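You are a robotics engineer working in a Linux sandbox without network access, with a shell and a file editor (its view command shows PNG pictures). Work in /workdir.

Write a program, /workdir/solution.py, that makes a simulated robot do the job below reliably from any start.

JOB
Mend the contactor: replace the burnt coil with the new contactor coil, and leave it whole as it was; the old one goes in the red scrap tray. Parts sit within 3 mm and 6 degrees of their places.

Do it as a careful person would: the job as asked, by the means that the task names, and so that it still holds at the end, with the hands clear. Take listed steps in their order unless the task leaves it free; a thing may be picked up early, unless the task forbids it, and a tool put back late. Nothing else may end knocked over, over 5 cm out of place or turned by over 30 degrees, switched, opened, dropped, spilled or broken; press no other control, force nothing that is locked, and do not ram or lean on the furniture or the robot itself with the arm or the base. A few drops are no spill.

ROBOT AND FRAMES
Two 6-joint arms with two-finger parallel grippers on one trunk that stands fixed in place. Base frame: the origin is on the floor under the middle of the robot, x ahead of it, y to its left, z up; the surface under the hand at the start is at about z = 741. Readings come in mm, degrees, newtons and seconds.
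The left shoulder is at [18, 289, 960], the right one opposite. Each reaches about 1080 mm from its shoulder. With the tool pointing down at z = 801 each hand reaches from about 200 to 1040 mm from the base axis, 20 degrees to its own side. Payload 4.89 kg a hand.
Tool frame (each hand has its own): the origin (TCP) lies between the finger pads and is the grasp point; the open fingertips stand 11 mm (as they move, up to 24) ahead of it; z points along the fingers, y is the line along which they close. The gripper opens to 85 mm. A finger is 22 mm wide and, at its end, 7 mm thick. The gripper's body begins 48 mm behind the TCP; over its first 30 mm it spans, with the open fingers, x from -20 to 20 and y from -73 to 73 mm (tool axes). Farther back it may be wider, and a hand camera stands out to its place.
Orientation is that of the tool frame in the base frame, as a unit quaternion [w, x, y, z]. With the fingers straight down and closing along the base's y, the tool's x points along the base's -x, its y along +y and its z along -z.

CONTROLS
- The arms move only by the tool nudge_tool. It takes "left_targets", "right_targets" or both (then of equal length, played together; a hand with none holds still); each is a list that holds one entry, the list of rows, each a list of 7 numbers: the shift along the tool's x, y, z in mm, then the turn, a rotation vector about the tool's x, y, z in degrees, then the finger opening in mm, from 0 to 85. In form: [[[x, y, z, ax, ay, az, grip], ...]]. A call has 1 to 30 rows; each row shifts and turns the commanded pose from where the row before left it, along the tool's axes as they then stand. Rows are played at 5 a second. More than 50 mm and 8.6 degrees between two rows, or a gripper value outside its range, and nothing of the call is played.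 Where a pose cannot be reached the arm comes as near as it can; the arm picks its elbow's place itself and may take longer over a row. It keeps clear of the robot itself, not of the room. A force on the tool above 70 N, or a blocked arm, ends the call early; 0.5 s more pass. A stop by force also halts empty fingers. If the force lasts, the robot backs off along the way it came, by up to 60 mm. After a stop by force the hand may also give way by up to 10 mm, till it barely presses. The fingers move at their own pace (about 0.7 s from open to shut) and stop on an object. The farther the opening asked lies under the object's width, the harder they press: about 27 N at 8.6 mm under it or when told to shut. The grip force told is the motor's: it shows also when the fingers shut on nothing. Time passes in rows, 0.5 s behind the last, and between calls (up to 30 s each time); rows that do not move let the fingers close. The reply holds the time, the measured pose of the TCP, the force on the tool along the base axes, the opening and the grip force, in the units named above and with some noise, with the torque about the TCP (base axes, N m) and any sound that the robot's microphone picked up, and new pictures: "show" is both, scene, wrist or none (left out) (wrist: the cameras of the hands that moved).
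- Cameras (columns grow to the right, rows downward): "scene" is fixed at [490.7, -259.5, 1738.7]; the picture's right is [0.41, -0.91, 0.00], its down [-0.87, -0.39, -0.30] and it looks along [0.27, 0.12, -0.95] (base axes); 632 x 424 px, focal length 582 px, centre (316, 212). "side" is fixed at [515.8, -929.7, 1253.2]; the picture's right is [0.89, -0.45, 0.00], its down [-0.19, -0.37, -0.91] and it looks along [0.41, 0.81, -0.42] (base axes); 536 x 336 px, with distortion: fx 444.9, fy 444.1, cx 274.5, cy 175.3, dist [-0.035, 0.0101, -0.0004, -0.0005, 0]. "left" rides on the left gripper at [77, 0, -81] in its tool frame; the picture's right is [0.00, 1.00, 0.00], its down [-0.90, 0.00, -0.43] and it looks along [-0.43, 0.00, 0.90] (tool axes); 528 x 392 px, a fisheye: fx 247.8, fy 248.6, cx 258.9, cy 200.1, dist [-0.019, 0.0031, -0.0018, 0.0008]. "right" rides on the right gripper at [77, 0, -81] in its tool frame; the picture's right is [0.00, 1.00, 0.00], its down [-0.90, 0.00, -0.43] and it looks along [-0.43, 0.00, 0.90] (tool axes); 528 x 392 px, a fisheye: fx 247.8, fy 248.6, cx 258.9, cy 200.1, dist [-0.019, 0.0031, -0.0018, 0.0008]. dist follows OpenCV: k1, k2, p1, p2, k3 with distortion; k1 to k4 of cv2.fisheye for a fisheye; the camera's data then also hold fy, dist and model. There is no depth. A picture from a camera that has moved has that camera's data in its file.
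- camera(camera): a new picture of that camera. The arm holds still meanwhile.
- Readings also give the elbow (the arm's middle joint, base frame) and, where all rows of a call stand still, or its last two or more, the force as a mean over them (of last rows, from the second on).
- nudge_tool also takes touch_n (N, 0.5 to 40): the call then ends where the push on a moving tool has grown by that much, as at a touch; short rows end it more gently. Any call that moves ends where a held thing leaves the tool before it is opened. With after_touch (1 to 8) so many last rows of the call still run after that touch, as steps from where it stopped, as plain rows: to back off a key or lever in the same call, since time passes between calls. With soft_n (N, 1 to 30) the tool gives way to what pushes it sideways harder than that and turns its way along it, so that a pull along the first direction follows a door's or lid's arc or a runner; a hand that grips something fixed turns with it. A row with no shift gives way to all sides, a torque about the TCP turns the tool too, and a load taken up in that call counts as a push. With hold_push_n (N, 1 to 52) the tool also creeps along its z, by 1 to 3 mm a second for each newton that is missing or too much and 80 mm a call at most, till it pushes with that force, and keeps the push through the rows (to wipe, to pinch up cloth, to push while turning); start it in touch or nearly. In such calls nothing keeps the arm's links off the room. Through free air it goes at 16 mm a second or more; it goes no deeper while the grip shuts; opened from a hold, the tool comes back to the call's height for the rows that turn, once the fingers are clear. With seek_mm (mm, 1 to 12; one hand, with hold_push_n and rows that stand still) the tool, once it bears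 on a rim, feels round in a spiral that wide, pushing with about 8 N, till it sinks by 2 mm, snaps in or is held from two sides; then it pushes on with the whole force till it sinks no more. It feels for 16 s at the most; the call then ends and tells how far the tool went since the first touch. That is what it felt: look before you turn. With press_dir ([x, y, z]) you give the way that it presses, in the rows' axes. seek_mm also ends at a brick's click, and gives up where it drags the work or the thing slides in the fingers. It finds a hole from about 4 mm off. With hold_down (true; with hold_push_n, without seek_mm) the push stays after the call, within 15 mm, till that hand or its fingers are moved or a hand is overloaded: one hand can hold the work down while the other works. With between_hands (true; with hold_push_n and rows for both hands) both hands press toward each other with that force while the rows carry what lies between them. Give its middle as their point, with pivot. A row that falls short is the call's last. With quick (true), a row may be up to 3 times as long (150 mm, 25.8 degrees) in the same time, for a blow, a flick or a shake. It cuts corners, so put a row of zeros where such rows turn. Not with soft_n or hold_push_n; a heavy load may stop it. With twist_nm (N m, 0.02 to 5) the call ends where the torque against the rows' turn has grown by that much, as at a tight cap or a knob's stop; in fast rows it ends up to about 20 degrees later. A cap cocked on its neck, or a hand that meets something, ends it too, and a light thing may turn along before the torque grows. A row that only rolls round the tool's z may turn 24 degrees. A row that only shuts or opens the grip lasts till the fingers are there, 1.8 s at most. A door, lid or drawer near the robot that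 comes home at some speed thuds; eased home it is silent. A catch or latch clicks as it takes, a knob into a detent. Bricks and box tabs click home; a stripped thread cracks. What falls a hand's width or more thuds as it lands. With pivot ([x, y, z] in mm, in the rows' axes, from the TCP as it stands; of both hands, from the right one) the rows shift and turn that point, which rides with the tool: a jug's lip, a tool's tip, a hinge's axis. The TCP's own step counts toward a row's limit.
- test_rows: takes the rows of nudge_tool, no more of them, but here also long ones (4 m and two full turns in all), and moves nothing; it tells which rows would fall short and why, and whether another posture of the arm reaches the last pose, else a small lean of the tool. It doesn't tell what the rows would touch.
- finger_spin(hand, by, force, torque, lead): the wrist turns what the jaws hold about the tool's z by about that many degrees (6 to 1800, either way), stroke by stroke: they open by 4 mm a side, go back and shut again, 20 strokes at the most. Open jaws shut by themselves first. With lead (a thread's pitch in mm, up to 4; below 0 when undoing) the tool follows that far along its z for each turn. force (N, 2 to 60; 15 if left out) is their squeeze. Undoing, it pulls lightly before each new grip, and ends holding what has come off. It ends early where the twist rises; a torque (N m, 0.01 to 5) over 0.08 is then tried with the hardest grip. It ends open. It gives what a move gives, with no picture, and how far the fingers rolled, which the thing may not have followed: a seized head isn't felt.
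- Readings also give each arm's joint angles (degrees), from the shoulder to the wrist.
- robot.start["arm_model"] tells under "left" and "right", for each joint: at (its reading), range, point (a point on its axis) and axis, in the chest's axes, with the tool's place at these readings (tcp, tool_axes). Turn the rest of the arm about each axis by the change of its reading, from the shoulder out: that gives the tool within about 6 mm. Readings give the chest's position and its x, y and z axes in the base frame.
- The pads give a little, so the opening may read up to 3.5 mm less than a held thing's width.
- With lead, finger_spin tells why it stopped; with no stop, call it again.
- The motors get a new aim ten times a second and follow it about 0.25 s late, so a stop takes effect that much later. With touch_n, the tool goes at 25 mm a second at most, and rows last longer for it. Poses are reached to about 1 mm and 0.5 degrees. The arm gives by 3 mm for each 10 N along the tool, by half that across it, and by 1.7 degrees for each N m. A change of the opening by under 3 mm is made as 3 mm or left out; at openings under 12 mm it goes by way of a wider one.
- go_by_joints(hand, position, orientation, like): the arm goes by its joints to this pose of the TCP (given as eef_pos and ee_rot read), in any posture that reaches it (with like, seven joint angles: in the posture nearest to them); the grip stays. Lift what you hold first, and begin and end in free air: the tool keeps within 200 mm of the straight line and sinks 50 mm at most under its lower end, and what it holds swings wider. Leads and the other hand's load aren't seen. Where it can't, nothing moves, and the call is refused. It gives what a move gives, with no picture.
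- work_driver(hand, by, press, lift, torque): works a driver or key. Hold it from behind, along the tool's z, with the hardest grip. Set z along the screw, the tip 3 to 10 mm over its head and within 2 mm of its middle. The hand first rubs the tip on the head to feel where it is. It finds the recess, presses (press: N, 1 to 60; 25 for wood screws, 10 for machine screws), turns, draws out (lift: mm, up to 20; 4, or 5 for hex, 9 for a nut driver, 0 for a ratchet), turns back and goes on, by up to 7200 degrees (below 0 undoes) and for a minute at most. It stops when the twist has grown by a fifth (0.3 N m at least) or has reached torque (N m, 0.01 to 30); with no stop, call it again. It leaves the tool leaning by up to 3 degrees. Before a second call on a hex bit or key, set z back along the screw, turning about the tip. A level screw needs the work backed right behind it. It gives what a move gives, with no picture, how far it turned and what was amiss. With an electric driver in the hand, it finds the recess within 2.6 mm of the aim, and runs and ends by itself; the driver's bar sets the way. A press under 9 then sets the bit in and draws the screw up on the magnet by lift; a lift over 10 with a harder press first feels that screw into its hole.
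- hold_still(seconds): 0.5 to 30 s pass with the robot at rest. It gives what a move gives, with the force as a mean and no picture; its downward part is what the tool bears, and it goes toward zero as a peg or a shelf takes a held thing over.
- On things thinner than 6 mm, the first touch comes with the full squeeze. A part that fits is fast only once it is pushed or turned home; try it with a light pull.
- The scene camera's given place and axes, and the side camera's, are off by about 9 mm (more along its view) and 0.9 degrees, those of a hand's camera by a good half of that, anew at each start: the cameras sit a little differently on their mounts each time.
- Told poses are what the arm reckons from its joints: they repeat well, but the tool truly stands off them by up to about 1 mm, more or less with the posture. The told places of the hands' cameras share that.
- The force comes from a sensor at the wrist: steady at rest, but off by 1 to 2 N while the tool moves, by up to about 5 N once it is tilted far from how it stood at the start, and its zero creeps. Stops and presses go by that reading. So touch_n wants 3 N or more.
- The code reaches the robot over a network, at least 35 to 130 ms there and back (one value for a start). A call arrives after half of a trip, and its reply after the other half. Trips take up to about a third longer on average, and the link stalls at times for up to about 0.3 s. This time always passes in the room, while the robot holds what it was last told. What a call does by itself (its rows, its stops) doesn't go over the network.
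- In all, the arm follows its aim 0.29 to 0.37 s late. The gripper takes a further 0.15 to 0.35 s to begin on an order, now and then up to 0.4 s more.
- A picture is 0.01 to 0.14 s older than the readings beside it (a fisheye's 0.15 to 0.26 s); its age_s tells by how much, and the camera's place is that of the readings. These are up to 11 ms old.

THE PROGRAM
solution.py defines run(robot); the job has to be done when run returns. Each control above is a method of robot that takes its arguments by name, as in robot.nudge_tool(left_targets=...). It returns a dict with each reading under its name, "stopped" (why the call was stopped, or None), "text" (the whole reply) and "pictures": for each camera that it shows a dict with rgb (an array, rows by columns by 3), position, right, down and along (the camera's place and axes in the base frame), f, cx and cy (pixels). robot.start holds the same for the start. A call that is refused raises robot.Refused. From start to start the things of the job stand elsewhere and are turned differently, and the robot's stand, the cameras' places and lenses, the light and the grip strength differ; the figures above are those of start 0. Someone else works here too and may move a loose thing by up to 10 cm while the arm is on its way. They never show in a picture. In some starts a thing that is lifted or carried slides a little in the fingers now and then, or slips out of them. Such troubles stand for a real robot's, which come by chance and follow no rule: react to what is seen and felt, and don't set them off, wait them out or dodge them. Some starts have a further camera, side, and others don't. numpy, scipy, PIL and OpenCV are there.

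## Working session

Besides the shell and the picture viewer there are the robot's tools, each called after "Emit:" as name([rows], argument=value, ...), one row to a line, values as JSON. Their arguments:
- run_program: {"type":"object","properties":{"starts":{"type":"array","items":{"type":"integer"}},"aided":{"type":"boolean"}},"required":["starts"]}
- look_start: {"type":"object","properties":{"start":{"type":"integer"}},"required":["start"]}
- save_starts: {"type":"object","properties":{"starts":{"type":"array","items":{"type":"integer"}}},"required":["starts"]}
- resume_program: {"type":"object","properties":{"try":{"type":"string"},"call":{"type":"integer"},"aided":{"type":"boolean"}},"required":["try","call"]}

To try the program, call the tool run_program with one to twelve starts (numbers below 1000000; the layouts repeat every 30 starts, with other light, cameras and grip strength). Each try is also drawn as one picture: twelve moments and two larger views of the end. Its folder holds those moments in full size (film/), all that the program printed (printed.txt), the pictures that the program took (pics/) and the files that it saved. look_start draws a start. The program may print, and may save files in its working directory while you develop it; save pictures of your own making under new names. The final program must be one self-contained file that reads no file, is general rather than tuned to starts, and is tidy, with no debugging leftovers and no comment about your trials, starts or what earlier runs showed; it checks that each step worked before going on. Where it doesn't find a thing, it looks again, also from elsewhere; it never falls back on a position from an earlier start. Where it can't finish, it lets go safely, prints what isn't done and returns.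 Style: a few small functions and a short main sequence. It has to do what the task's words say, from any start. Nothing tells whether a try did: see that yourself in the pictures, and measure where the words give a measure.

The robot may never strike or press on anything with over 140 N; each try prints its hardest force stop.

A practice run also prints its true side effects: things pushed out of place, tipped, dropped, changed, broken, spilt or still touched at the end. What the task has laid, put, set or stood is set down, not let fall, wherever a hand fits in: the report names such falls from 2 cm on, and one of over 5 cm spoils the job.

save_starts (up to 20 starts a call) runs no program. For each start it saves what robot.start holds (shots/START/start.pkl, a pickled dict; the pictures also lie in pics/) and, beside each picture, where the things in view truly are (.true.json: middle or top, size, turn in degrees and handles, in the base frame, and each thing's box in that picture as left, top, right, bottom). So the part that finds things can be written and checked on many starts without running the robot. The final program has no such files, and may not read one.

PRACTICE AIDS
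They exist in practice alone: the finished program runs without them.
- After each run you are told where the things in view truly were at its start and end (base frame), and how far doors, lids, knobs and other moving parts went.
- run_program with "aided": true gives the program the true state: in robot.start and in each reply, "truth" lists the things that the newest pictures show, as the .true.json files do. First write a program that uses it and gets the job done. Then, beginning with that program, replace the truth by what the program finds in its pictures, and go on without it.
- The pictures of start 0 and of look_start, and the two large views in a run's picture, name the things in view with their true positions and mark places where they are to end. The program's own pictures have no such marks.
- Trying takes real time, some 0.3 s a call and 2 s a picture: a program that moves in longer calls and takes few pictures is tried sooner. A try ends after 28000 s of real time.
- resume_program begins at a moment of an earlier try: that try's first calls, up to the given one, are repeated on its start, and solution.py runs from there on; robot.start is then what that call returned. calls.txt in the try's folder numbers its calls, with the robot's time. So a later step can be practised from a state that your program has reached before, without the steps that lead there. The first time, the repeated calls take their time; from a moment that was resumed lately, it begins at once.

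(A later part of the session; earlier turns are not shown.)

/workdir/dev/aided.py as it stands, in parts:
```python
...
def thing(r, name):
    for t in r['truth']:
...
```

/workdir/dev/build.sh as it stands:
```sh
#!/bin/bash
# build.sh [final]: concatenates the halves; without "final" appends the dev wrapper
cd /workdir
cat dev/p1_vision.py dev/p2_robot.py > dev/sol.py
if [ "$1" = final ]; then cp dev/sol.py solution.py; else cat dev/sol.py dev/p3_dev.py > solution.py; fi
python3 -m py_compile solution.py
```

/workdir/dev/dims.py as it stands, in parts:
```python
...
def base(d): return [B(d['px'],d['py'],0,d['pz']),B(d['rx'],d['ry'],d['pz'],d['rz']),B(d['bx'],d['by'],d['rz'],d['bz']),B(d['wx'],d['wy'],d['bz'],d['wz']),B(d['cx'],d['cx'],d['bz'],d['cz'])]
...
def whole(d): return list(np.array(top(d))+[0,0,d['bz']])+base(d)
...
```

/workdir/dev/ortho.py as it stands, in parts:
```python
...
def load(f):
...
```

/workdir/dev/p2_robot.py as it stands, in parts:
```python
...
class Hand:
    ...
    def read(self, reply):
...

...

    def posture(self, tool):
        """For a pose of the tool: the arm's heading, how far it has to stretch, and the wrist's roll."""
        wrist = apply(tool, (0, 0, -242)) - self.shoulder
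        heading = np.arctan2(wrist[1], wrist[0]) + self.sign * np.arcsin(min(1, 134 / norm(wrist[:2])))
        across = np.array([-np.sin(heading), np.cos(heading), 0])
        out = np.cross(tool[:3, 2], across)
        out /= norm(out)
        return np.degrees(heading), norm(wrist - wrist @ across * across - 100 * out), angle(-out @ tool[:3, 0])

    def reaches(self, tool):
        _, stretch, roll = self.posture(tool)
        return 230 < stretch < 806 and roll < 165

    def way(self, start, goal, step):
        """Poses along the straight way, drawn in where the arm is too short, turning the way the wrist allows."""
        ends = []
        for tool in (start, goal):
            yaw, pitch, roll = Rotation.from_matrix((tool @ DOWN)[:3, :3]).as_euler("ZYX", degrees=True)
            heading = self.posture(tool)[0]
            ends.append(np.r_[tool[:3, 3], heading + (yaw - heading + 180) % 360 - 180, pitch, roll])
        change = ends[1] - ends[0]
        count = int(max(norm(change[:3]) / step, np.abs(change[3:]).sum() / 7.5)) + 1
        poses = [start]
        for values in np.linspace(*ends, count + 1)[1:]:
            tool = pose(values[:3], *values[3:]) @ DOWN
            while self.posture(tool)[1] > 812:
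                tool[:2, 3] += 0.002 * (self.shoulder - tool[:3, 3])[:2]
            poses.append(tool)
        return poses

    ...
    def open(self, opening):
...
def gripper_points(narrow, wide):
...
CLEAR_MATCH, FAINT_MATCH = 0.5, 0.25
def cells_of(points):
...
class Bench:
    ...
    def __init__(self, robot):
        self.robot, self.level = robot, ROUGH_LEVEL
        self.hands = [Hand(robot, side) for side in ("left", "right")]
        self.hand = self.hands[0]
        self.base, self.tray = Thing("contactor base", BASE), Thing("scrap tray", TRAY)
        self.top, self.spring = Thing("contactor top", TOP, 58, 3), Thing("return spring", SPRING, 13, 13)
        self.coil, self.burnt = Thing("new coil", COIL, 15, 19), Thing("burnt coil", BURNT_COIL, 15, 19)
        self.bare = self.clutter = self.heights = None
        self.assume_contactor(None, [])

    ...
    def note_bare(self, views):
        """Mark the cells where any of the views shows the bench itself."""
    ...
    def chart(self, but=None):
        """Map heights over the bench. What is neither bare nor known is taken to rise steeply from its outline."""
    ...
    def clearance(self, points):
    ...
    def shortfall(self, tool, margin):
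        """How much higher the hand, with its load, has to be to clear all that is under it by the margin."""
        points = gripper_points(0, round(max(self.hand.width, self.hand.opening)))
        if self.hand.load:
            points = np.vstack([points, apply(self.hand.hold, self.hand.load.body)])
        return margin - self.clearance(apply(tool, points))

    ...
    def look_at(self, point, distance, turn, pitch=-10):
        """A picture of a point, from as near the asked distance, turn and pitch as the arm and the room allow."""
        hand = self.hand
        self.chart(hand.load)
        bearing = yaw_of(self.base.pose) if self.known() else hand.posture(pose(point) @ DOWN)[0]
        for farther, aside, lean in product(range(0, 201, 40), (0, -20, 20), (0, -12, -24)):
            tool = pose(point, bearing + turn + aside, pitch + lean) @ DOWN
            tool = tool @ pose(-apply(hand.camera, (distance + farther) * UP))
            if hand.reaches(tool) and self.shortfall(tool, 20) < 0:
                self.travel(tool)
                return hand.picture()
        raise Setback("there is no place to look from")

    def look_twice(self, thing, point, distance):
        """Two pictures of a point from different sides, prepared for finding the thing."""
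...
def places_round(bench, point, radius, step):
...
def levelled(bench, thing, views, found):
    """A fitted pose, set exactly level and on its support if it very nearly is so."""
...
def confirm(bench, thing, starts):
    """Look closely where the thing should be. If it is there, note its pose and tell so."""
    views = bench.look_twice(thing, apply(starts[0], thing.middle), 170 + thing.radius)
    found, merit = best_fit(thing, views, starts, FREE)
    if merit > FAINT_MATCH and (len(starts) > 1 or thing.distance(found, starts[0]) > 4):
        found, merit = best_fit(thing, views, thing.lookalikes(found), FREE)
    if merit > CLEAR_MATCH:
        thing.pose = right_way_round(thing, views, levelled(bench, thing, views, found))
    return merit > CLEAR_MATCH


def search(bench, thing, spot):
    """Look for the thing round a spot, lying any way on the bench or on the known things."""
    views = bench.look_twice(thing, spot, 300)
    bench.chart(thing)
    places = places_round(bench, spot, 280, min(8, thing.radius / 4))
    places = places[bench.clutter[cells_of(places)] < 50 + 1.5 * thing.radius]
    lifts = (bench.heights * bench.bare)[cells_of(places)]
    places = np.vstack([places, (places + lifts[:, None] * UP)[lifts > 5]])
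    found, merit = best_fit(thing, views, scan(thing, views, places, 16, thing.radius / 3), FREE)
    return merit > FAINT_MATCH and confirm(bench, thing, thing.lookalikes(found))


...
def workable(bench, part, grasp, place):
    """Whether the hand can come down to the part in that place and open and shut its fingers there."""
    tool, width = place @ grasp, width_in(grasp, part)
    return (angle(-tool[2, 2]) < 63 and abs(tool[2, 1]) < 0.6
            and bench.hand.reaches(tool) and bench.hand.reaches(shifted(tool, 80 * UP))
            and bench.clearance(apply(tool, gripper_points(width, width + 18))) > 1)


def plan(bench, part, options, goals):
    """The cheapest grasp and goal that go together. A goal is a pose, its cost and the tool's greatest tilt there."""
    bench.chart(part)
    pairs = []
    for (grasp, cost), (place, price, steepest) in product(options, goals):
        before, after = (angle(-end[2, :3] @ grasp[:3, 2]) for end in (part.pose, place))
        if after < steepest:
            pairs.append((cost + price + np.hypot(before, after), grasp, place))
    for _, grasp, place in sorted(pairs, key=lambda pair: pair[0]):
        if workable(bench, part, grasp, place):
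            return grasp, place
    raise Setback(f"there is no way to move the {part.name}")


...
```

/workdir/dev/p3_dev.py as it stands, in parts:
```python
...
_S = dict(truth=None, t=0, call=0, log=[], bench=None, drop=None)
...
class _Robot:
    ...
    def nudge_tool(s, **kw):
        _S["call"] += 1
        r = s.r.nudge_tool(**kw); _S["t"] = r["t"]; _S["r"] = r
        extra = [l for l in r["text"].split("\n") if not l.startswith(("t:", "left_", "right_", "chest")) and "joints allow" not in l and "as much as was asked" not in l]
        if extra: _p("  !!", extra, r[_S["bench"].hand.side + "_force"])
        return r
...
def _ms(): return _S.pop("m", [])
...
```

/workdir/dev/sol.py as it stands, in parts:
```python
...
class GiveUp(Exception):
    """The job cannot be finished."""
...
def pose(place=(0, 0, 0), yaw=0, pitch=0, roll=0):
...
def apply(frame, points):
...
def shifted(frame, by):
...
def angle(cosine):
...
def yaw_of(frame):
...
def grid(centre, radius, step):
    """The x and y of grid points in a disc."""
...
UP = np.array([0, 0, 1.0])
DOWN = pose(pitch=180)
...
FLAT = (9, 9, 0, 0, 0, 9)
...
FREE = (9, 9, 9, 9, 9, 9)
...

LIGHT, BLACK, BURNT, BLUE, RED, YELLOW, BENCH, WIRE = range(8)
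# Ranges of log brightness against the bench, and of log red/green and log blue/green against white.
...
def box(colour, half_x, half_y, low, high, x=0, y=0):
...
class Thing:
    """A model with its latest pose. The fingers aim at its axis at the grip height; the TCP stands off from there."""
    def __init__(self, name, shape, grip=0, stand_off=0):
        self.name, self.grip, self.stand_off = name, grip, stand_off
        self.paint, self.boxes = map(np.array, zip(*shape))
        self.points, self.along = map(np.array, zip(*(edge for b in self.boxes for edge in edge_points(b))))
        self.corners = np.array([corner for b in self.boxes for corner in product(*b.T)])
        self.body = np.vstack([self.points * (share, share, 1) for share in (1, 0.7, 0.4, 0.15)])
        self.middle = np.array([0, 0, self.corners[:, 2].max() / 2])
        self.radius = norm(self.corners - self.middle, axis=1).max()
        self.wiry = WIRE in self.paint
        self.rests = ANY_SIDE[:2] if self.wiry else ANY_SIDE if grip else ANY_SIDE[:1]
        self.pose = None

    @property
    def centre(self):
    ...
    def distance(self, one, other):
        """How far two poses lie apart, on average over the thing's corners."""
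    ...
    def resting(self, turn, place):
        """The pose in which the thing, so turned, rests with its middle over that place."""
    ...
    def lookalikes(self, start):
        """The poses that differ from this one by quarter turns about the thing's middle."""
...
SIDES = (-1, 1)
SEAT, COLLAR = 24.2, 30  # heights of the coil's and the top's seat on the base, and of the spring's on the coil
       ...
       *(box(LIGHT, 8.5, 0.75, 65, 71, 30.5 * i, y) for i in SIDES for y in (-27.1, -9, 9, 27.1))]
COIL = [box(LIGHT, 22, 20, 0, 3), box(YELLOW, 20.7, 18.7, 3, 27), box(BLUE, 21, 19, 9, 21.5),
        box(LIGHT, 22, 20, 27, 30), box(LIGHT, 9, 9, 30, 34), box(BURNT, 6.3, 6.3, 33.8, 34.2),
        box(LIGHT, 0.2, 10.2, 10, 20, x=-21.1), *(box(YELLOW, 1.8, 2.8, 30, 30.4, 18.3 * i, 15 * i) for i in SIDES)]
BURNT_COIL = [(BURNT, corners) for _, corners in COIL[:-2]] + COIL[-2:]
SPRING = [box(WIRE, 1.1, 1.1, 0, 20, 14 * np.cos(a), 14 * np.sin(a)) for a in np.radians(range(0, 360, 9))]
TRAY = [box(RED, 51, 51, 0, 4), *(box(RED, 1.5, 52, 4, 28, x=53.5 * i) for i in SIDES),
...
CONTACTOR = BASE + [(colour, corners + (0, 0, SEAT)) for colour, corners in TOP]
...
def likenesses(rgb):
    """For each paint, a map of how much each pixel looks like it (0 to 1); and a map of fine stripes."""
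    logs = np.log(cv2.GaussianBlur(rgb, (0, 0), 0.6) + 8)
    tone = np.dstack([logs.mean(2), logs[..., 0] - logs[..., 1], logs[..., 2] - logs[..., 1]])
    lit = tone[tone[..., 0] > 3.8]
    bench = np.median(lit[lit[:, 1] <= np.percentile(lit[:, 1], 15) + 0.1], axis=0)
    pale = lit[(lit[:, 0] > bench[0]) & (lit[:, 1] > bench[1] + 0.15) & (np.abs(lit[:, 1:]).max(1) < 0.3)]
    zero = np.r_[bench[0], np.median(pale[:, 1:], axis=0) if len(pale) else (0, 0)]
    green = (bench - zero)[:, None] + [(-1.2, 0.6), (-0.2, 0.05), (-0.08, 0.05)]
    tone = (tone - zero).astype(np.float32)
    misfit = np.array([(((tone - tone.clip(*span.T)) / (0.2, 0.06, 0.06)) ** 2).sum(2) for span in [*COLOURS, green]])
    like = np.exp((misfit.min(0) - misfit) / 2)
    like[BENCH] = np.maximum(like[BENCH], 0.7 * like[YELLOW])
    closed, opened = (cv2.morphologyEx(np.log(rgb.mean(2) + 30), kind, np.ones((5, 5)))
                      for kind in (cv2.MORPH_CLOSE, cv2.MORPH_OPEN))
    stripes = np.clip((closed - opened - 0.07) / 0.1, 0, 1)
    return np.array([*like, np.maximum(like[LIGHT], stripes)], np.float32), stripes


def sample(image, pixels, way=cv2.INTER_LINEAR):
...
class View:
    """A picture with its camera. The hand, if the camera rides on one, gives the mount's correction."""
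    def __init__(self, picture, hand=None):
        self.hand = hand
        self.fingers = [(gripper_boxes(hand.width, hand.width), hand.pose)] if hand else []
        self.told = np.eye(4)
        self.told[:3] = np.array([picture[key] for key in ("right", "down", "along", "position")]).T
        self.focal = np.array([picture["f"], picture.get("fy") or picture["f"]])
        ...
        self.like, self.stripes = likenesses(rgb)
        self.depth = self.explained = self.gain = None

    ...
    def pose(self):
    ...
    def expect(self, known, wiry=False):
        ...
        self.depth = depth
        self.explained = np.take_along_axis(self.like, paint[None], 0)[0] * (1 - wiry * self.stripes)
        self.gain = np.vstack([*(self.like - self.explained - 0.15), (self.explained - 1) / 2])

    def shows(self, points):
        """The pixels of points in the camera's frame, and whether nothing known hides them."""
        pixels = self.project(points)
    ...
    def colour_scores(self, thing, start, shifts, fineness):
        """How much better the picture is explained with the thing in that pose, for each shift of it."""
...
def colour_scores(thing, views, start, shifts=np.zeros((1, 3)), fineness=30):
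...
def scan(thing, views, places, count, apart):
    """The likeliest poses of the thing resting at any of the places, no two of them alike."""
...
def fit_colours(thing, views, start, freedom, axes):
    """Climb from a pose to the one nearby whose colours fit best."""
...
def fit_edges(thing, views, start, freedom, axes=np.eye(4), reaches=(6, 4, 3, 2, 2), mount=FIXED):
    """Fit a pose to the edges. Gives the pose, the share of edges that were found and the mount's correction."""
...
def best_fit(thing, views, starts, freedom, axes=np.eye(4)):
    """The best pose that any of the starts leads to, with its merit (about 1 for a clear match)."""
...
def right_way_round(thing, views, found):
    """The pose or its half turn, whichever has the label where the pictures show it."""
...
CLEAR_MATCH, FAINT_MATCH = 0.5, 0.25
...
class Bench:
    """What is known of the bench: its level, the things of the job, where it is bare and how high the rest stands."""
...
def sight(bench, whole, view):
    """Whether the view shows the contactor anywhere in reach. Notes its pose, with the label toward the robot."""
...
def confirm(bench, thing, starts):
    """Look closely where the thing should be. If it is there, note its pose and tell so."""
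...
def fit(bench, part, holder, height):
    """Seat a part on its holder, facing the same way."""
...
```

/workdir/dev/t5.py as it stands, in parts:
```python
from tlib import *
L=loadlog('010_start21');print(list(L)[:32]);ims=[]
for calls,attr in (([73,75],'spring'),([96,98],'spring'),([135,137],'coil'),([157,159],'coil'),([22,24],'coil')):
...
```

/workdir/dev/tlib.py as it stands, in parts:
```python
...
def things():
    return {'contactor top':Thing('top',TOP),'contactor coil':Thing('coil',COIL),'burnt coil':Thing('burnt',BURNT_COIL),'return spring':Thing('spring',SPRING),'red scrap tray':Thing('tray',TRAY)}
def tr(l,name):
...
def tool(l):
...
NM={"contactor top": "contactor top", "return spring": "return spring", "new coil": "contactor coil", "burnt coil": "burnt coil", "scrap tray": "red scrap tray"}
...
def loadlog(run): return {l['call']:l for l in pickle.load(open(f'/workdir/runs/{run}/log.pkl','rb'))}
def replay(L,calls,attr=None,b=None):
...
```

View /workdir/dev/m1.png

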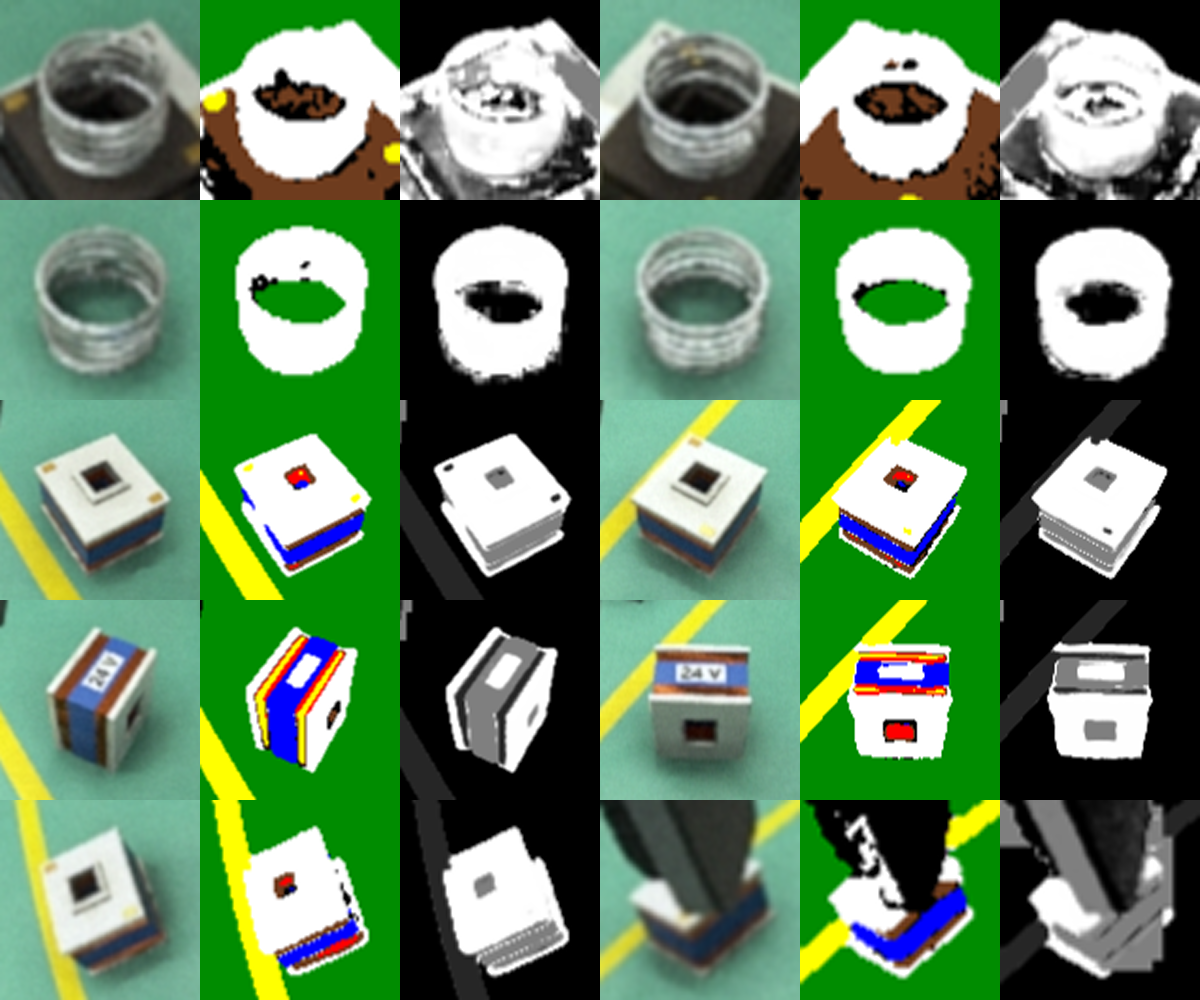

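```bash
cd /workdir && python3 - <<'E'
def sub(s,a,b):
    assert s.count(a)==1,(a,s.count(a)); return s.replace(a,b)
s=open('dev/p1_vision.py').read()
s=sub(s,"LIGHT, BLACK, BURNT, BLUE, RED, YELLOW, BENCH, WIRE = range(8)","LIGHT, BLACK, BURNT, BLUE, RED, YELLOW, BENCH, COPPER, WIRE = range(9)")
a=s.index("COIL = [box(LIGHT, 22");b=s.index("SPRING = ")
s=s[:a]+'''COIL = [box(LIGHT, 22, 20, 0, 3), box(COPPER, 20.7, 18.7, 3, 27), box(BLUE, 21, 19, 9, 21.5),
        box(LIGHT, 22, 20, 27, COLLAR), box(LIGHT, 9, 9, COLLAR, 34), box(LIGHT, 0.2, 10.2, 10, 20, x=-21.1),
        box(COPPER, 6.3, 6.3, 33.8, 34.2), box(COPPER, 6.3, 6.3, -0.05, 0.02),
        *(box(COPPER, 1.8, 2.8, COLLAR, 30.4, 18.3 * i, 15 * i) for i in SIDES)]
BURNT_COIL = [(BURNT, corners) for _, corners in COIL[:-2]] + [(YELLOW, corners) for _, corners in COIL[-2:]]
'''+s[b:]
s=sub(s,'''    return np.array([*like, np.maximum(like[LIGHT], stripes)], np.float32), stripes''','''    wire = cv2.morphologyEx(like[LIGHT], cv2.MORPH_CLOSE, np.ones((3, 3))) * (0.6 + 0.4 * stripes)
    return np.array([*like, like[[BURNT, RED, YELLOW]].max(0), wire], np.float32), stripes''')
s=sub(s,'''        self.explained = np.take_along_axis(self.like, paint[None], 0)[0] * (1 - wiry * self.stripes)
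        self.gain = np.vstack([*(self.like - self.explained - 0.15), (self.explained - 1) / 2])''','''        explained = np.take_along_axis(self.like, paint[None], 0)[0]
        if wiry:
            explained = cv2.morphologyEx(explained, cv2.MORPH_OPEN, np.ones((3, 3)))
            explained *= 1 - self.stripes * (paint == LIGHT)
        self.gain = np.vstack([*(self.like - explained - 0.15), (explained - 1) / 2])''')
s=sub(s,"self.depth = self.explained = self.gain = None","self.depth = self.gain = None")
open('dev/p1_vision.py','w').write(s)

s=open('dev/p2_robot.py').read()
a=s.index("    def posture(");b=s.index("    def reaches(")
s=s[:a]+'''    def wrist(self, tool):
        """For a pose of the tool: the arm's heading and the places of the wrist's three joints, from the tool back."""
        last = apply(tool, -242 * UP)
        x, y, _ = last - self.shoulder
        heading = np.arctan2(y, x) + self.sign * np.arcsin(min(1, 134 / np.hypot(x, y)))
        across = np.array([-np.sin(heading), np.cos(heading), 0])
        out = np.cross(tool[:3, 2], across)
        middle = last - 100 * out / norm(out)
        return np.degrees(heading), np.array([last, middle, middle - 134 * self.sign * across])

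    def stretch(self, tool):
        return norm(self.wrist(tool)[1][2] - self.shoulder)

'''+s[b:]
s=sub(s,'''        _, stretch, roll = self.posture(tool)
        return 230 < stretch < 806 and roll < 165
''','''        last, middle, _ = self.wrist(tool)[1]
        return 230 < self.stretch(tool) < 806 and angle((middle - last) @ tool[:3, 0] / 100) < 165

    def body(self, tool, narrow, wide):
        """Points on the gripper and the wrist for a pose of the tool, with the fingers between two openings."""
        disc = grid((0, 0), 70, 14)
        underside = np.c_[disc, -np.sqrt(70 ** 2 - (disc ** 2).sum(1))]
        return np.vstack([apply(tool, gripper_points(narrow, wide)), *(self.wrist(tool)[1][:, None] + underside)])
''')
s=sub(s,"heading = self.posture(tool)[0]","heading = self.wrist(tool)[0]")
s=sub(s,"while self.posture(tool)[1] > 812","while self.stretch(tool) > 812")
s=sub(s,"hand.posture(pose(point) @ DOWN)[0]","hand.wrist(pose(point) @ DOWN)[0]")
s=sub(s,'''        points = gripper_points(0, round(max(self.hand.width, self.hand.opening)))
        if self.hand.load:
            points = np.vstack([points, apply(self.hand.hold, self.hand.load.body)])
        return margin - self.clearance(apply(tool, points))''','''        hand = self.hand
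        points = hand.body(tool, 0, round(max(hand.width, hand.opening)))
        if hand.load:
            points = np.vstack([points, apply(tool @ hand.hold, hand.load.body)])
        return margin - self.clearance(points)''')
s=sub(s,"bench.clearance(apply(tool, gripper_points(width, width + 18))) > 1","bench.clearance(bench.hand.body(tool, width, width + 18)) > 1")
s=sub(s,'''            pairs.append((cost + price + np.hypot(before, after), grasp, place))''','''            swing = angle((np.trace(part.pose[:3, :3].T @ place[:3, :3]) - 1) / 2)
            pairs.append((cost + price + np.hypot(before, after) + swing / 30, grasp, place))''')
s=sub(s,'''    found, merit = best_fit(thing, views, starts, FREE)
''','''    found, merit = best_fit(thing, views, starts, thing.freedom)
''')
s=sub(s,"thing.lookalikes(found), FREE)","thing.lookalikes(found), thing.freedom)")
s=sub(s,"thing.radius / 3), FREE)","thing.radius / 3), thing.freedom)")
open('dev/p2_robot.py','w').write(s)
s=open('dev/p1_vision.py').read()
s=sub(s,'''        self.pose = None

    @property''','''        self.freedom = FREE if grip else FLAT
        self.pose = None

    @property''')
open('dev/p1_vision.py','w').write(s)
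s=open('dev/p3_dev.py').read()
s=sub(s,'"chest"))','"chest", "stops so far"))')
open('dev/p3_dev.py','w').write(s)
E
cat > dev/ed.py <<'E'
class F:
    def __init__(s,n): s.n={1:'/workdir/dev/p1_vision.py',2:'/workdir/dev/p2_robot.py',3:'/workdir/dev/p3_dev.py'}[n]; s.s=open(s.n).read()
    def sub(s,a,b):
        assert s.s.count(a)==1,(a,s.s.count(a)); s.s=s.s.replace(a,b); s.save()
    def between(s,a,b,new):
        i=s.s.index(a);j=s.s.index(b,i) if b else len(s.s); s.s=s.s[:i]+new+s.s[j:]; s.save()
    def save(s): open(s.n,'w').write(s.s)
E
dev/build.sh; cat > dev/t6.py <<'E'
from tlib import *
import sol
L=loadlog('010_start21');ims=[]
near=lambda cs:[min(L,key=lambda k:abs(k-c)) for c in cs]
def parts(th,V,T):
    return (0 if th.wiry else fit_edges(th,V,T,FREE)[1]),colour_scores(th,V,T)[0]
for calls,attr in (([73,75],'spring'),([96,98],'spring'),([135,137],'coil'),([157,159],'coil'),([104,106],'burnt'),([131,133],'burnt')):
    b,V,th=replay(L,near(calls),attr);c=np.array(tr(L[near(calls)[1]],NM[th.name])['centre'])
    F=sorted([best_fit(th,V,[s],FREE) for s in th.lookalikes(th.pose)],key=lambda f:-f[1])[:5]
    print(attr,' | '.join('%.2f (%.2f %.2f) y%.0f t%.0f d%.1f'%(m,*parts(th,V,T),yaw_of(T),angle(T[2,2]),norm(apply(T,th.middle)-c)) for T,m in F))
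b,V,th=replay(L,[12,14,16,18,20]);b,V2,th=replay(L,[22,24],'coil',b);b.note_bare(V+V2);b.chart(th)
places = places_round(b, b.base.centre, 280, 8);c=np.array(tr(L[24],'contactor coil')['centre'])
print(b.clutter[cells_of(c)],len(places))
places = places[b.clutter[cells_of(places)] < 50 + 1.5 * th.radius]
lifts = (b.heights * b.bare)[cells_of(places)];places = np.vstack([places, (places + lifts[:, None] * UP)[lifts > 5]])
t0=time.time();G=scan(th,V2,places,16,th.radius/3);print(time.time()-t0)
print([(int(norm(apply(g,th.middle)-c)),round(float(colour_scores(th,V2,g)[0]),2)) for g in G])
m=np.dstack([np.clip(b.heights * 2, 0, 255), np.clip(b.heights, 0, 255), b.bare * 80]).astype(np.uint8)[::-1, ::-1][:392,230:]
cv2.imwrite('dev/m1.png',np.hstack([L[3]['pic']['rgb'][::-1,::-1,::-1],L[24]['pic']['rgb'][::-1,::-1,::-1],m]))
E
python3 dev/t6.py
```

```text
spring 0.54 (0.00 0.54) y-8 t4 d0.5 | 0.54 (0.00 0.54) y81 t2 d0.7 | 0.32 (0.00 0.32) y18 t108 d3.6 | 0.16 (0.00 0.16) y81 t90 d0.5
spring 0.85 (0.00 0.85) y82 t2 d1.6 | 0.85 (0.00 0.85) y-8 t2 d1.6 | 0.59 (0.00 0.59) y-35 t108 d1.1 | 0.33 (0.00 0.33) y81 t90 d2.2
coil 1.09 (0.62 0.93) y171 t1 d0.3 | 1.06 (0.59 0.94) y-9 t178 d4.3 | 1.05 (0.61 0.88) y-10 t1 d0.3 | 1.02 (0.58 0.89) y171 t179 d4.3 | 0.85 (0.47 0.73) y-100 t5 d2.4
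coil 1.08 (0.69 0.76) y22 t90 d1.1 | 1.05 (0.68 0.73) y-158 t90 d1.2 | 0.98 (0.63 0.71) y-158 t90 d3.4 | 0.95 (0.61 0.68) y22 t90 d3.4 | 0.88 (0.56 0.64) y-120 t92 d1.4
burnt 0.73 (0.65 0.16) y-9 t0 d1.1 | 0.73 (0.64 0.16) y171 t0 d1.1 | 0.72 (0.64 0.15) y171 t180 d5.3 | 0.72 (0.64 0.15) y-9 t180 d5.3 | 0.61 (0.58 0.10) y82 t163 d13.5
burnt 0.95 (0.62 0.65) y168 t0 d0.8 | 0.94 (0.61 0.66) y-12 t179 d5.1 | 0.93 (0.61 0.65) y-12 t0 d0.9 | 0.93 (0.60 0.66) y168 t179 d5.2 | 0.74 (0.50 0.48) y76 t6 d4.0
70.0 3853
2.1878058910369873
[(205, 0.07), (4, 0.3), (205, 0.06), (198, 0.09), (205, 0.09), (205, 0.05), (198, 0.09), (205, 0.06), (4, 0.26), (236, 0.08), (209, 0.01), (209, 0.07), (198, 0.07), (198, 0.06), (4, 0.21), (232, 0.03)]
```

View /workdir/dev/m1.png

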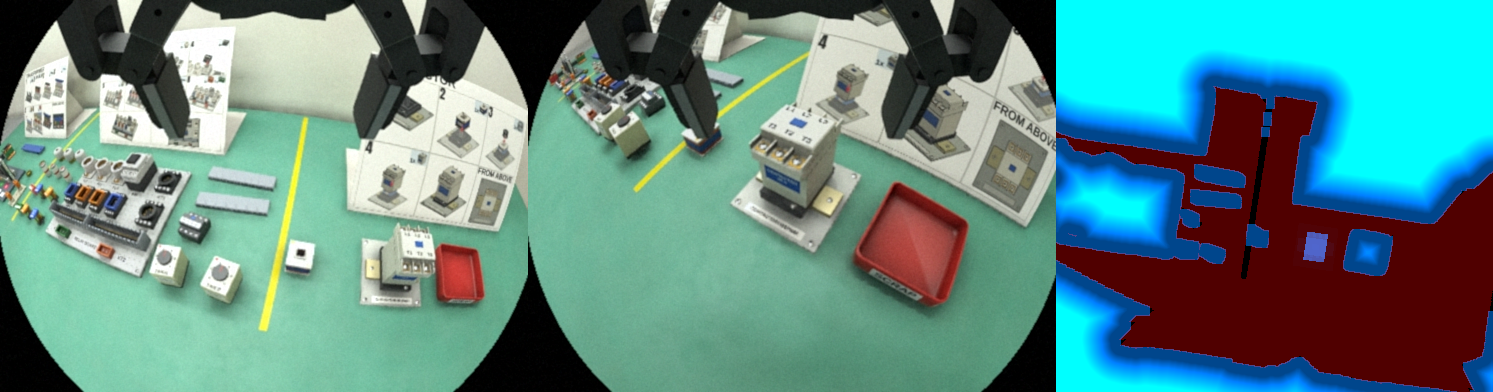

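```bash
cd /workdir/dev && python3 - <<'E'
from ed import F
f=F(1)
f.between("def scan(","def fit_colours(",'''def scan(thing, views, places, count):
    """For each of the likeliest few spots among the places, the likeliest poses of the thing resting there."""
    middle = places.mean(0)
    starts = [thing.resting(pose(yaw=yaw) @ rest, middle) for rest in thing.rests
              for yaw in ([0] if thing.wiry and rest[2, 2] > 0.9 else range(0, 360, 24))]
    shifts = places - middle
    shifts = shifts[np.argsort(-colour_scores(thing, views, starts[0], shifts, 9))[:800]]
    scores = np.array([colour_scores(thing, views, start, shifts, 9) for start in starts])
    for _ in range(count):
        near = norm(shifts - shifts[scores.max(0).argmax()], axis=1) < 1.2 * thing.radius
        best = np.argsort(-scores[:, near].max(1))[:4]
        yield [shifted(starts[k], shifts[near][scores[k, near].argmax()]) for k in best]
        scores[:, near] = -9


''')
f.sub("support = (weight * np.exp(-miss ** 2)).sum() / (len(miss) + 10)","support = (weight * np.exp(-miss ** 2)).sum() / (0.7 * len(miss) + 0.1 * len(thing.points) * len(views))")
f.sub("share = 1 if thing.wiry else 0.5","share = 1.4 if thing.wiry else 0.5")
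f=F(2)
f.sub('''    guesses = [each for guess in scan(whole, [view], places, 12, 50) for each in whole.lookalikes(guess)[:2]]
''','''    guesses = [each for poses in scan(whole, [view], places, 8) for each in whole.lookalikes(poses[0])]
''')
f.sub('''    found, merit = best_fit(thing, views, scan(thing, views, places, 16, thing.radius / 3), thing.freedom)
    return merit > FAINT_MATCH and confirm(bench, thing, thing.lookalikes(found))
''','''    fits = [best_fit(thing, views, poses, FLAT) for poses in scan(thing, views, places, 6)]
    fits.sort(key=lambda fit: -fit[1] - colour_scores(thing, views, fit[0])[0])
    return any(merit > FAINT_MATCH and confirm(bench, thing, thing.lookalikes(found)) for found, merit in fits[:2])
''')
f.sub("sample(green, pixels) > 0.75","sample(green, pixels) > 0.62")
E
./build.sh; cd ..; cat > dev/t6.py <<'E'
from tlib import *
import sol
L=loadlog('010_start21');ims=[]
near=lambda cs:[min(L,key=lambda k:abs(k-c)) for c in cs]
for calls,attr in (([135,137],'coil'),([157,159],'coil'),([104,106],'burnt'),([131,133],'burnt'),([48,50],'top'),([69,71],'top')):
    b,V,th=replay(L,near(calls),attr);c=np.array(tr(L[near(calls)[1]],NM[th.name])['centre'])
    F=sorted([best_fit(th,V,[s],FREE) for s in th.lookalikes(th.pose)],key=lambda f:-f[1])[:5]
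    print(attr,' | '.join('%.2f y%.0f t%.0f d%.1f'%(m,yaw_of(T),angle(T[2,2]),norm(apply(T,th.middle)-c)) for T,m in F))
b,V,th=replay(L,[12,14,16,18,20]);b,V2,th=replay(L,[22,24],'coil',b);b.note_bare(V+V2);b.chart(th)
places = places_round(b, b.base.centre, 280, 8);c=np.array(tr(L[24],'contactor coil')['centre'])
places = places[b.clutter[cells_of(places)] < 50 + 1.5 * th.radius]
F=[best_fit(th,V2,g,FLAT) for g in scan(th,V2,places,6)]
print([(int(norm(apply(g,th.middle)-c)),round(float(m),2),round(float(colour_scores(th,V2,g)[0]),2)) for g,m in F])
W=Thing('c',CONTACTOR)
for c in (3,6,9):
    b,V,_=replay(L,[c]);print(sight(b,W,V[0]),W.centre,best_fit(W,V,[W.pose],FLAT)[1])
E
python3 dev/t6.py
cat > dev/t1.py <<'E'
from tlib import *
class R: pass
W=Thing('c',CONTACTOR);o=[];t0=time.time()
for s in map(int,sys.argv[1:]):
    r=R();r.start=pickle.load(open(f'shots/{s}/start.pkl','rb'))
    t=[t for f in glob.glob(f'shots/{s}/pics/*.true.json') for t in json.load(open(f))['things'] if t['name']=='contactor top'][0]
    b=Bench(r);v=View(r.start['pictures']['scene']);sight(b,W,v)
    o.append('%d:%d/%.2f'%(s,norm(W.centre[:2]-t['centre'][:2]),best_fit(W,[v],[W.pose],FLAT)[1]))
print(*o,'%.1fs each'%((time.time()-t0)/len(o)))
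E
python3 dev/t1.py $(seq 0 19) & python3 dev/t1.py $(seq 20 39); wait
```

```text
coil 1.17 y171 t1 d0.3 | 1.14 y-10 t1 d0.3 | 1.12 y-9 t178 d4.3 | 1.08 y171 t179 d4.3 | 0.92 y-100 t5 d2.4
coil 1.13 y22 t90 d1.1 | 1.08 y-158 t90 d1.2 | 1.05 y-158 t90 d3.4 | 1.01 y22 t90 d3.4 | 0.91 y-120 t92 d1.4
burnt 0.78 y-9 t0 d1.1 | 0.76 y171 t0 d1.1 | 0.74 y171 t180 d5.3 | 0.72 y-9 t180 d5.3 | 0.61 y-99 t3 d4.1
burnt 1.03 y168 t0 d0.8 | 1.03 y-12 t0 d0.9 | 1.00 y-12 t179 d5.1 | 0.99 y168 t179 d5.2 | 0.81 y76 t6 d4.0
top 0.93 y-9 t0 d1.4 | 0.89 y171 t0 d1.4 | 0.66 y174 t83 d4.8 | 0.65 y-98 t178 d6.6 | 0.64 y83 t177 d6.5
top 1.12 y-9 t0 d0.8 | 1.08 y171 t0 d0.8 | 0.84 y173 t86 d11.2 | 0.84 y172 t164 d4.9 | 0.80 y-9 t168 d7.0
[(199, 0.41, 0.08), (0, 0.88, 0.5), (315, 0.37, 0.03), (234, 0.27, 0.07), (442, 0.33, -0.05), (342, 0.31, -0.03)]
True [ 606.3 -469.2  792.3] 0.8790674214398425
False [650.3  55.  792.4] 0.4262714936540091
True [ 606.5 -470.8  792.4] 0.819096955768559
20:8/1.04 21:827/0.32 22:18/1.00 23:17/0.86 24:7/0.96 25:4/1.09 26:3/1.15 27:18/1.01 28:12/0.98 29:6/0.99 30:25/0.88 31:20/0.97 32:20/1.10 33:20/1.12 34:13/1.03 35:4/1.05 36:16/0.91 37:8/1.20 38:24/1.04 39:35/1.11 2.6s each
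0:11/0.98 1:14/1.01 2:24/1.15 3:5/0.95 4:19/1.00 5:19/0.99 6:6/1.03 7:24/1.11 8:28/0.96 9:12/1.01 10:28/1.18 11:24/1.00 12:22/1.17 13:5/0.95 14:9/1.03 15:5/1.02 16:8/1.19 17:33/1.04 18:12/1.06 19:16/1.08 2.6s each
```

```bash
cd /workdir/dev && python3 - <<'E'
from ed import F
f=F(2)
f.between("def confirm(","# ---------------------------------------------------------------- planning",'''def candidates(bench, thing, views, spot, radius):
    """Fits of the thing round a spot, lying any way on the bench or on the known things, the best first."""
    bench.chart(thing)
    places = places_round(bench, spot, radius, min(8, thing.radius / 4))
    places = places[bench.clutter[cells_of(places)] < 50 + 1.5 * thing.radius]
    lifts = (bench.heights * bench.bare)[cells_of(places)]
    places = np.vstack([places, (places + lifts[:, None] * UP)[lifts > 5], apply(bench.base.pose, SEAT * UP)])
    fits = [best_fit(thing, views, poses, thing.freedom) for poses in scan(thing, views, places, radius // 45)]
    return sorted(fits, key=lambda fit: -fit[1] - colour_scores(thing, views, fit[0])[0])


def confirm(bench, thing, guess):
    """Look closely where the thing should be. If it is there or nearby, note its pose and tell so."""
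    spot = apply(guess, thing.middle)
    views = bench.look_twice(thing, spot, 170 + thing.radius)
    found, merit = best_fit(thing, views, [guess], thing.freedom)
    if guess is not thing.pose or merit < SURE_MATCH or thing.distance(found, guess) > 4:
        starts = [found, candidates(bench, thing, views, spot, 130)[0][0]]
        for _ in range(2):
            found, merit = best_fit(thing, views, sum(map(thing.lookalikes, starts), []), thing.freedom)
            starts = [found]
    if merit > CLEAR_MATCH:
        thing.pose = right_way_round(thing, views, levelled(bench, thing, views, found))
    return merit > CLEAR_MATCH


def search(bench, thing, spot):
    """Look for the thing widely round a spot, then closely at the likeliest places."""
    fits = candidates(bench, thing, bench.look_twice(thing, spot, 300), spot, 280)
    return any(merit > FAINT_MATCH and confirm(bench, thing, found) for found, merit in fits[:2])


def locate(bench, thing):
    """Find a thing where it was, else near there, else anywhere round the contactor."""
    if thing.pose is not None and confirm(bench, thing, thing.pose):
        return
    last = (bench.base if thing.pose is None else thing).centre
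    ring = apply(bench.base.pose, [(-180, 0, 0), (-80, 220, 0), (-80, -220, 0), (-300, 200, 0), (-300, -200, 0)])
    for spot in (np.r_[last[:2], bench.level], *ring):
        with suppress(Setback):
            if search(bench, thing, spot):
                return
    raise GiveUp(f"the {thing.name} was not found")


''')
f.sub("CLEAR_MATCH, FAINT_MATCH = 0.5, 0.25","SURE_MATCH, CLEAR_MATCH, FAINT_MATCH = 0.7, 0.55, 0.3")
f=F(3)
f.sub('def _ms(): return _S.pop("m", [])','def _ms():\n    m = _S.pop("m", []); return m if len(m) < 4 else m[:1] + m[-2:]')
E
./build.sh
cat > sm.py <<'E'
"""summary of runs: prints only the unusual lines"""
import sys,re,glob,numpy as np
for d in sorted(sum([glob.glob(f'/workdir/runs/{a}*') for a in sys.argv[1:]],[]),key=lambda d:(d.split('_')[0],int(d.split('start')[1]))):
    T=[l.rstrip() for l in open(d+'/printed.txt') if l.strip()];out=[];low={};feet=[];hot=0
    for l in T:
        m=re.search(r'confirm True \[(.*?)\] (.*?) at .*tilt (\d+)( \| err \[(.*?)\] yaw (\S+) truetilt (\S+))?',l);show=False
        if m:
            n=m[2].split()[-1] if 'coil' not in m[2] else m[2].split()[0];low[n]=min(low.get(n,9),float(m[1].split(',')[-1]))
            if m[4]: show=np.abs(np.array(m[5].split(),float)).max()>2.6 or abs(float(m[7])-int(m[3]))>4 or n in('top','new') and abs(float(m[6]))>3
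            show|=int(m[3])>4 or hot>0;hot-=1
        elif 'let go' in l: feet.append(l.split()[5])
        elif ' hold ' in l:
            m=re.search(r'err \[(.*?)\]',l);show=bool(m) and np.abs(np.array(m[1].split(),float)).max()>2.6
        elif ' plan ' in l: show=bool(re.search(r'[ -](15|30|45|60)\.\]',l)) or hot>=0
        else:
            show=not re.search(r"sight True|calibrate True|search True|\['heard: (pop|snap)'\]|press True|end, cpu|is mended",l)
            if 'Trying' in l: hot=1
        if show: out.append('    '+re.sub(' +',' ',l)[:170])
    print(d.split('/')[-1],'OK' if any('is mended' in l for l in T) else 'FAIL',T[-1],'feet',*feet,'low',*['%s %.2f'%x for x in low.items()]);print(*out[:14],sep='\n') if out else 0
E
```

```text
(no output)
```

Emit:
run_program(starts=[21,0,9,12,19,26], aided=true)

```text
start 21: the program ran to its end; ended at 311 s after 100 calls; force stops 0; side effects: none; picture: runs/011_start21/film.png
truly, at the start (base frame, mm): contactor coil middle [632.0, -305.0, 753.0], turned 80.0 degrees; contactor top middle [608.0, -469.0, 800.0], turned -99.0 degrees; scrap top [585.0, -618.0, 740.0], turned -102.0 degrees; plug-in timer middle [590.0, -105.0, 769.0], turned -92.0 degrees; plug-in timer middle [577.0, -192.0, 769.0], turned -107.0 degrees; auxiliary contact block middle [679.0, -120.0, 754.0], turned -108.0 degrees; red scrap tray middle [585.0, -618.0, 750.0], turned -102.0 degrees; duct cover middle [743.0, -179.0, 742.0], turned -96.0 degrees; duct cover middle [810.0, -189.0, 742.0], turned -101.0 degrees
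truly, at the end (base frame, mm): contactor coil middle [632.0, -305.0, 753.0], turned 80.0 degrees; return spring middle [608.0, -469.0, 800.0], turned -99.0 degrees; contactor top middle [427.0, -449.0, 775.0], turned -99.0 degrees; burnt coil middle [608.0, -469.0, 777.0], turned -99.0 degrees; scrap top [585.0, -618.0, 740.0], turned -102.0 degrees; leaflet middle [826.0, -624.0, 868.0], turned -102.0 degrees; red scrap tray middle [585.0, -618.0, 750.0], turned -102.0 degrees; duct cover middle [810.0, -189.0, 742.0], turned -101.0 degrees; duct cover middle [743.0, -179.0, 742.0], turned -96.0 degrees; plug-in timer middle [577.0, -192.0, 769.0], turned -107.0 degrees; auxiliary contact block middle [679.0, -120.0, 754.0], turned -108.0 degrees

start 0: the program ran to its end; ended at 344 s after 179 calls; force stops 0; side effects: none; picture: runs/011_start0/film.png
truly, at the start (base frame, mm): contactor coil middle [719.0, -86.0, 758.0], turned 122.0 degrees; contactor top middle [883.0, -248.0, 805.0], turned -80.0 degrees; scrap top [908.0, -396.0, 745.0], turned -83.0 degrees; plug-in timer middle [753.0, 93.0, 775.0], turned -73.0 degrees; plug-in timer middle [768.0, 7.0, 775.0], turned -88.0 degrees; auxiliary contact block middle [842.0, 106.0, 759.0], turned -89.0 degrees; red scrap tray middle [908.0, -396.0, 755.0], turned -83.0 degrees; duct cover middle [921.0, 71.0, 747.0], turned -77.0 degrees
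truly, at the end (base frame, mm): contactor coil middle [884.0, -247.0, 782.0], turned -80.0 degrees; contactor top middle [883.0, -248.0, 805.0], turned -80.0 degrees; burnt coil middle [909.0, -396.0, 762.0], turned -84.0 degrees; scrap top [908.0, -396.0, 745.0], turned -83.0 degrees; leaflet middle [1069.0, -253.0, 874.0], turned -84.0 degrees; red scrap tray middle [908.0, -396.0, 755.0], turned -83.0 degrees; plug-in timer middle [768.0, 7.0, 775.0], turned -88.0 degrees; duct cover middle [921.0, 71.0, 747.0], turned -77.0 degrees; plug-in timer middle [753.0, 93.0, 775.0], turned -73.0 degrees; duct cover middle [988.0, 82.0, 747.0], turned -82.0 degrees; auxiliary contact block middle [842.0, 106.0, 759.0], turned -89.0 degrees

start 9: the program ran to its end; ended at 407 s after 210 calls; force stops 0; side effects: none; picture: runs/011_start9/film.png
truly, at the start (base frame, mm): contactor coil middle [786.0, -150.0, 761.0], turned -157.0 degrees; contactor top middle [885.0, -236.0, 808.0], turned -77.0 degrees; scrap top [918.0, -382.0, 748.0], turned -80.0 degrees; plug-in timer middle [735.0, 97.0, 777.0], turned -70.0 degrees; plug-in timer middle [755.0, 11.0, 777.0], turned -85.0 degrees; auxiliary contact block middle [823.0, 115.0, 762.0], turned -86.0 degrees
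truly, at the end (base frame, mm): contactor coil middle [884.0, -236.0, 785.0], turned -77.0 degrees; contactor top middle [885.0, -236.0, 808.0], turned -77.0 degrees; burnt coil middle [919.0, -382.0, 765.0], turned -80.0 degrees; scrap top [918.0, -382.0, 748.0], turned -80.0 degrees; red scrap tray middle [918.0, -382.0, 758.0], turned -80.0 degrees; leaflet middle [1178.0, -295.0, 876.0], turned -79.0 degrees; plug-in timer middle [755.0, 11.0, 777.0], turned -85.0 degrees; duct cover middle [904.0, 84.0, 750.0], turned -74.0 degrees; plug-in timer middle [735.0, 97.0, 777.0], turned -70.0 degrees; duct cover middle [970.0, 99.0, 750.0], turned -79.0 degrees; auxiliary contact block middle [823.0, 115.0, 762.0], turned -86.0 degrees

start 12: the program ran to its end; ended at 19 s after 8 calls; force stops 0; side effects: none; picture: runs/011_start12/film.png
truly, at the start (base frame, mm): contactor coil middle [750.0, 18.0, 764.0], turned -44.0 degrees; contactor top middle [915.0, 160.0, 811.0], turned -57.0 degrees; scrap top [998.0, 35.0, 751.0], turned -60.0 degrees; plug-in timer middle [658.0, 419.0, 781.0], turned -50.0 degrees; plug-in timer middle [706.0, 345.0, 781.0], turned -65.0 degrees; auxiliary contact block middle [734.0, 467.0, 765.0], turned -66.0 degrees; duct cover middle [820.0, 467.0, 753.0], turned -54.0 degrees
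truly, at the end (base frame, mm): contactor coil middle [750.0, 18.0, 764.0], turned -44.0 degrees; contactor top middle [915.0, 160.0, 811.0], turned -57.0 degrees; scrap top [998.0, 35.0, 751.0], turned -60.0 degrees; red scrap tray middle [998.0, 35.0, 761.0], turned -60.0 degrees; plug-in timer middle [706.0, 345.0, 781.0], turned -65.0 degrees; leaflet middle [1142.0, 313.0, 880.0], turned -59.0 degrees; duct cover middle [820.0, 467.0, 753.0], turned -54.0 degrees; offcut tin middle [671.0, -648.0, 825.0], turned 131.0 degrees; plug-in timer middle [658.0, 419.0, 781.0], turned -50.0 degrees; auxiliary contact block middle [734.0, 467.0, 765.0], turned -66.0 degrees; duct cover middle [877.0, 504.0, 753.0], turned -59.0 degrees

start 19: the program ran to its end; ended at 361 s after 176 calls; force stops 0; side effects: none; picture: runs/011_start19/film.png
truly, at the start (base frame, mm): contactor coil middle [922.0, -248.0, 755.0], turned 47.0 degrees; contactor top middle [790.0, -244.0, 802.0], turned -76.0 degrees; scrap top [826.0, -389.0, 742.0], turned -79.0 degrees; plug-in timer middle [634.0, 87.0, 771.0], turned -69.0 degrees; plug-in timer middle [656.0, 1.0, 771.0], turned -84.0 degrees; auxiliary contact block middle [722.0, 106.0, 756.0], turned -85.0 degrees; duct cover middle [804.0, 77.0, 744.0], turned -73.0 degrees; red scrap tray middle [826.0, -389.0, 752.0], turned -79.0 degrees
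truly, at the end (base frame, mm): contactor coil middle [922.0, -248.0, 755.0], turned 47.0 degrees; return spring middle [725.0, -189.0, 753.0], turned 16.0 degrees; contactor top middle [610.0, -274.0, 778.0], turned -76.0 degrees; burnt coil middle [790.0, -243.0, 779.0], turned -76.0 degrees; scrap top [826.0, -389.0, 742.0], turned -79.0 degrees; auxiliary contact block middle [724.0, 107.0, 756.0], turned -85.0 degrees; plug-in timer middle [634.0, 87.0, 771.0], turned -69.0 degrees; plug-in timer middle [656.0, 1.0, 771.0], turned -84.0 degrees; duct cover middle [804.0, 77.0, 744.0], turned -73.0 degrees; duct cover middle [870.0, 93.0, 744.0], turned -78.0 degrees; leaflet middle [961.0, 396.0, 871.0], turned -76.0 degrees; fuse cartridge middle [664.0, 541.0, 763.0], turned -76.0 degrees; fuse cartridge middle [652.0, 604.0, 763.0], turned -76.0 degrees; fuse cartridge middle [633.0, 665.0, 763.0], turned -76.0 degrees

start 26: the program ran to its end; ended at 360 s after 189 calls; force stops 0; side effects: none; picture: runs/011_start26/film.png
truly, at the start (base frame, mm): contactor coil middle [930.0, -129.0, 761.0], turned -113.0 degrees; contactor top middle [799.0, -227.0, 808.0], turned -76.0 degrees; scrap top [648.0, -139.0, 748.0], turned 156.0 degrees; plug-in timer middle [643.0, 104.0, 777.0], turned -69.0 degrees; plug-in timer middle [664.0, 18.0, 777.0], turned -84.0 degrees; auxiliary contact block middle [731.0, 123.0, 762.0], turned -85.0 degrees; duct cover middle [813.0, 94.0, 750.0], turned -73.0 degrees; red scrap tray middle [648.0, -139.0, 758.0], turned 156.0 degrees
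truly, at the end (base frame, mm): contactor coil middle [799.0, -226.0, 785.0], turned -76.0 degrees; contactor top middle [799.0, -227.0, 808.0], turned -76.0 degrees; burnt coil middle [647.0, -142.0, 765.0], turned -85.0 degrees; scrap top [648.0, -139.0, 748.0], turned 156.0 degrees; red scrap tray middle [648.0, -139.0, 758.0], turned 156.0 degrees; plug-in timer middle [664.0, 18.0, 777.0], turned -84.0 degrees; leaflet middle [1118.0, -211.0, 877.0], turned -79.0 degrees; duct cover middle [813.0, 94.0, 750.0], turned -73.0 degrees; fuse cartridge middle [673.0, 558.0, 769.0], turned -76.0 degrees; duct cover middle [879.0, 110.0, 750.0], turned -78.0 degrees; plug-in timer middle [643.0, 104.0, 777.0], turned -69.0 degrees; auxiliary contact block middle [731.0, 123.0, 762.0], turned -85.0 degrees; fuse cartridge middle [662.0, 621.0, 769.0], turned -76.0 degrees; fuse cartridge middle [643.0, 682.0, 769.0], turned -76.0 degrees
```

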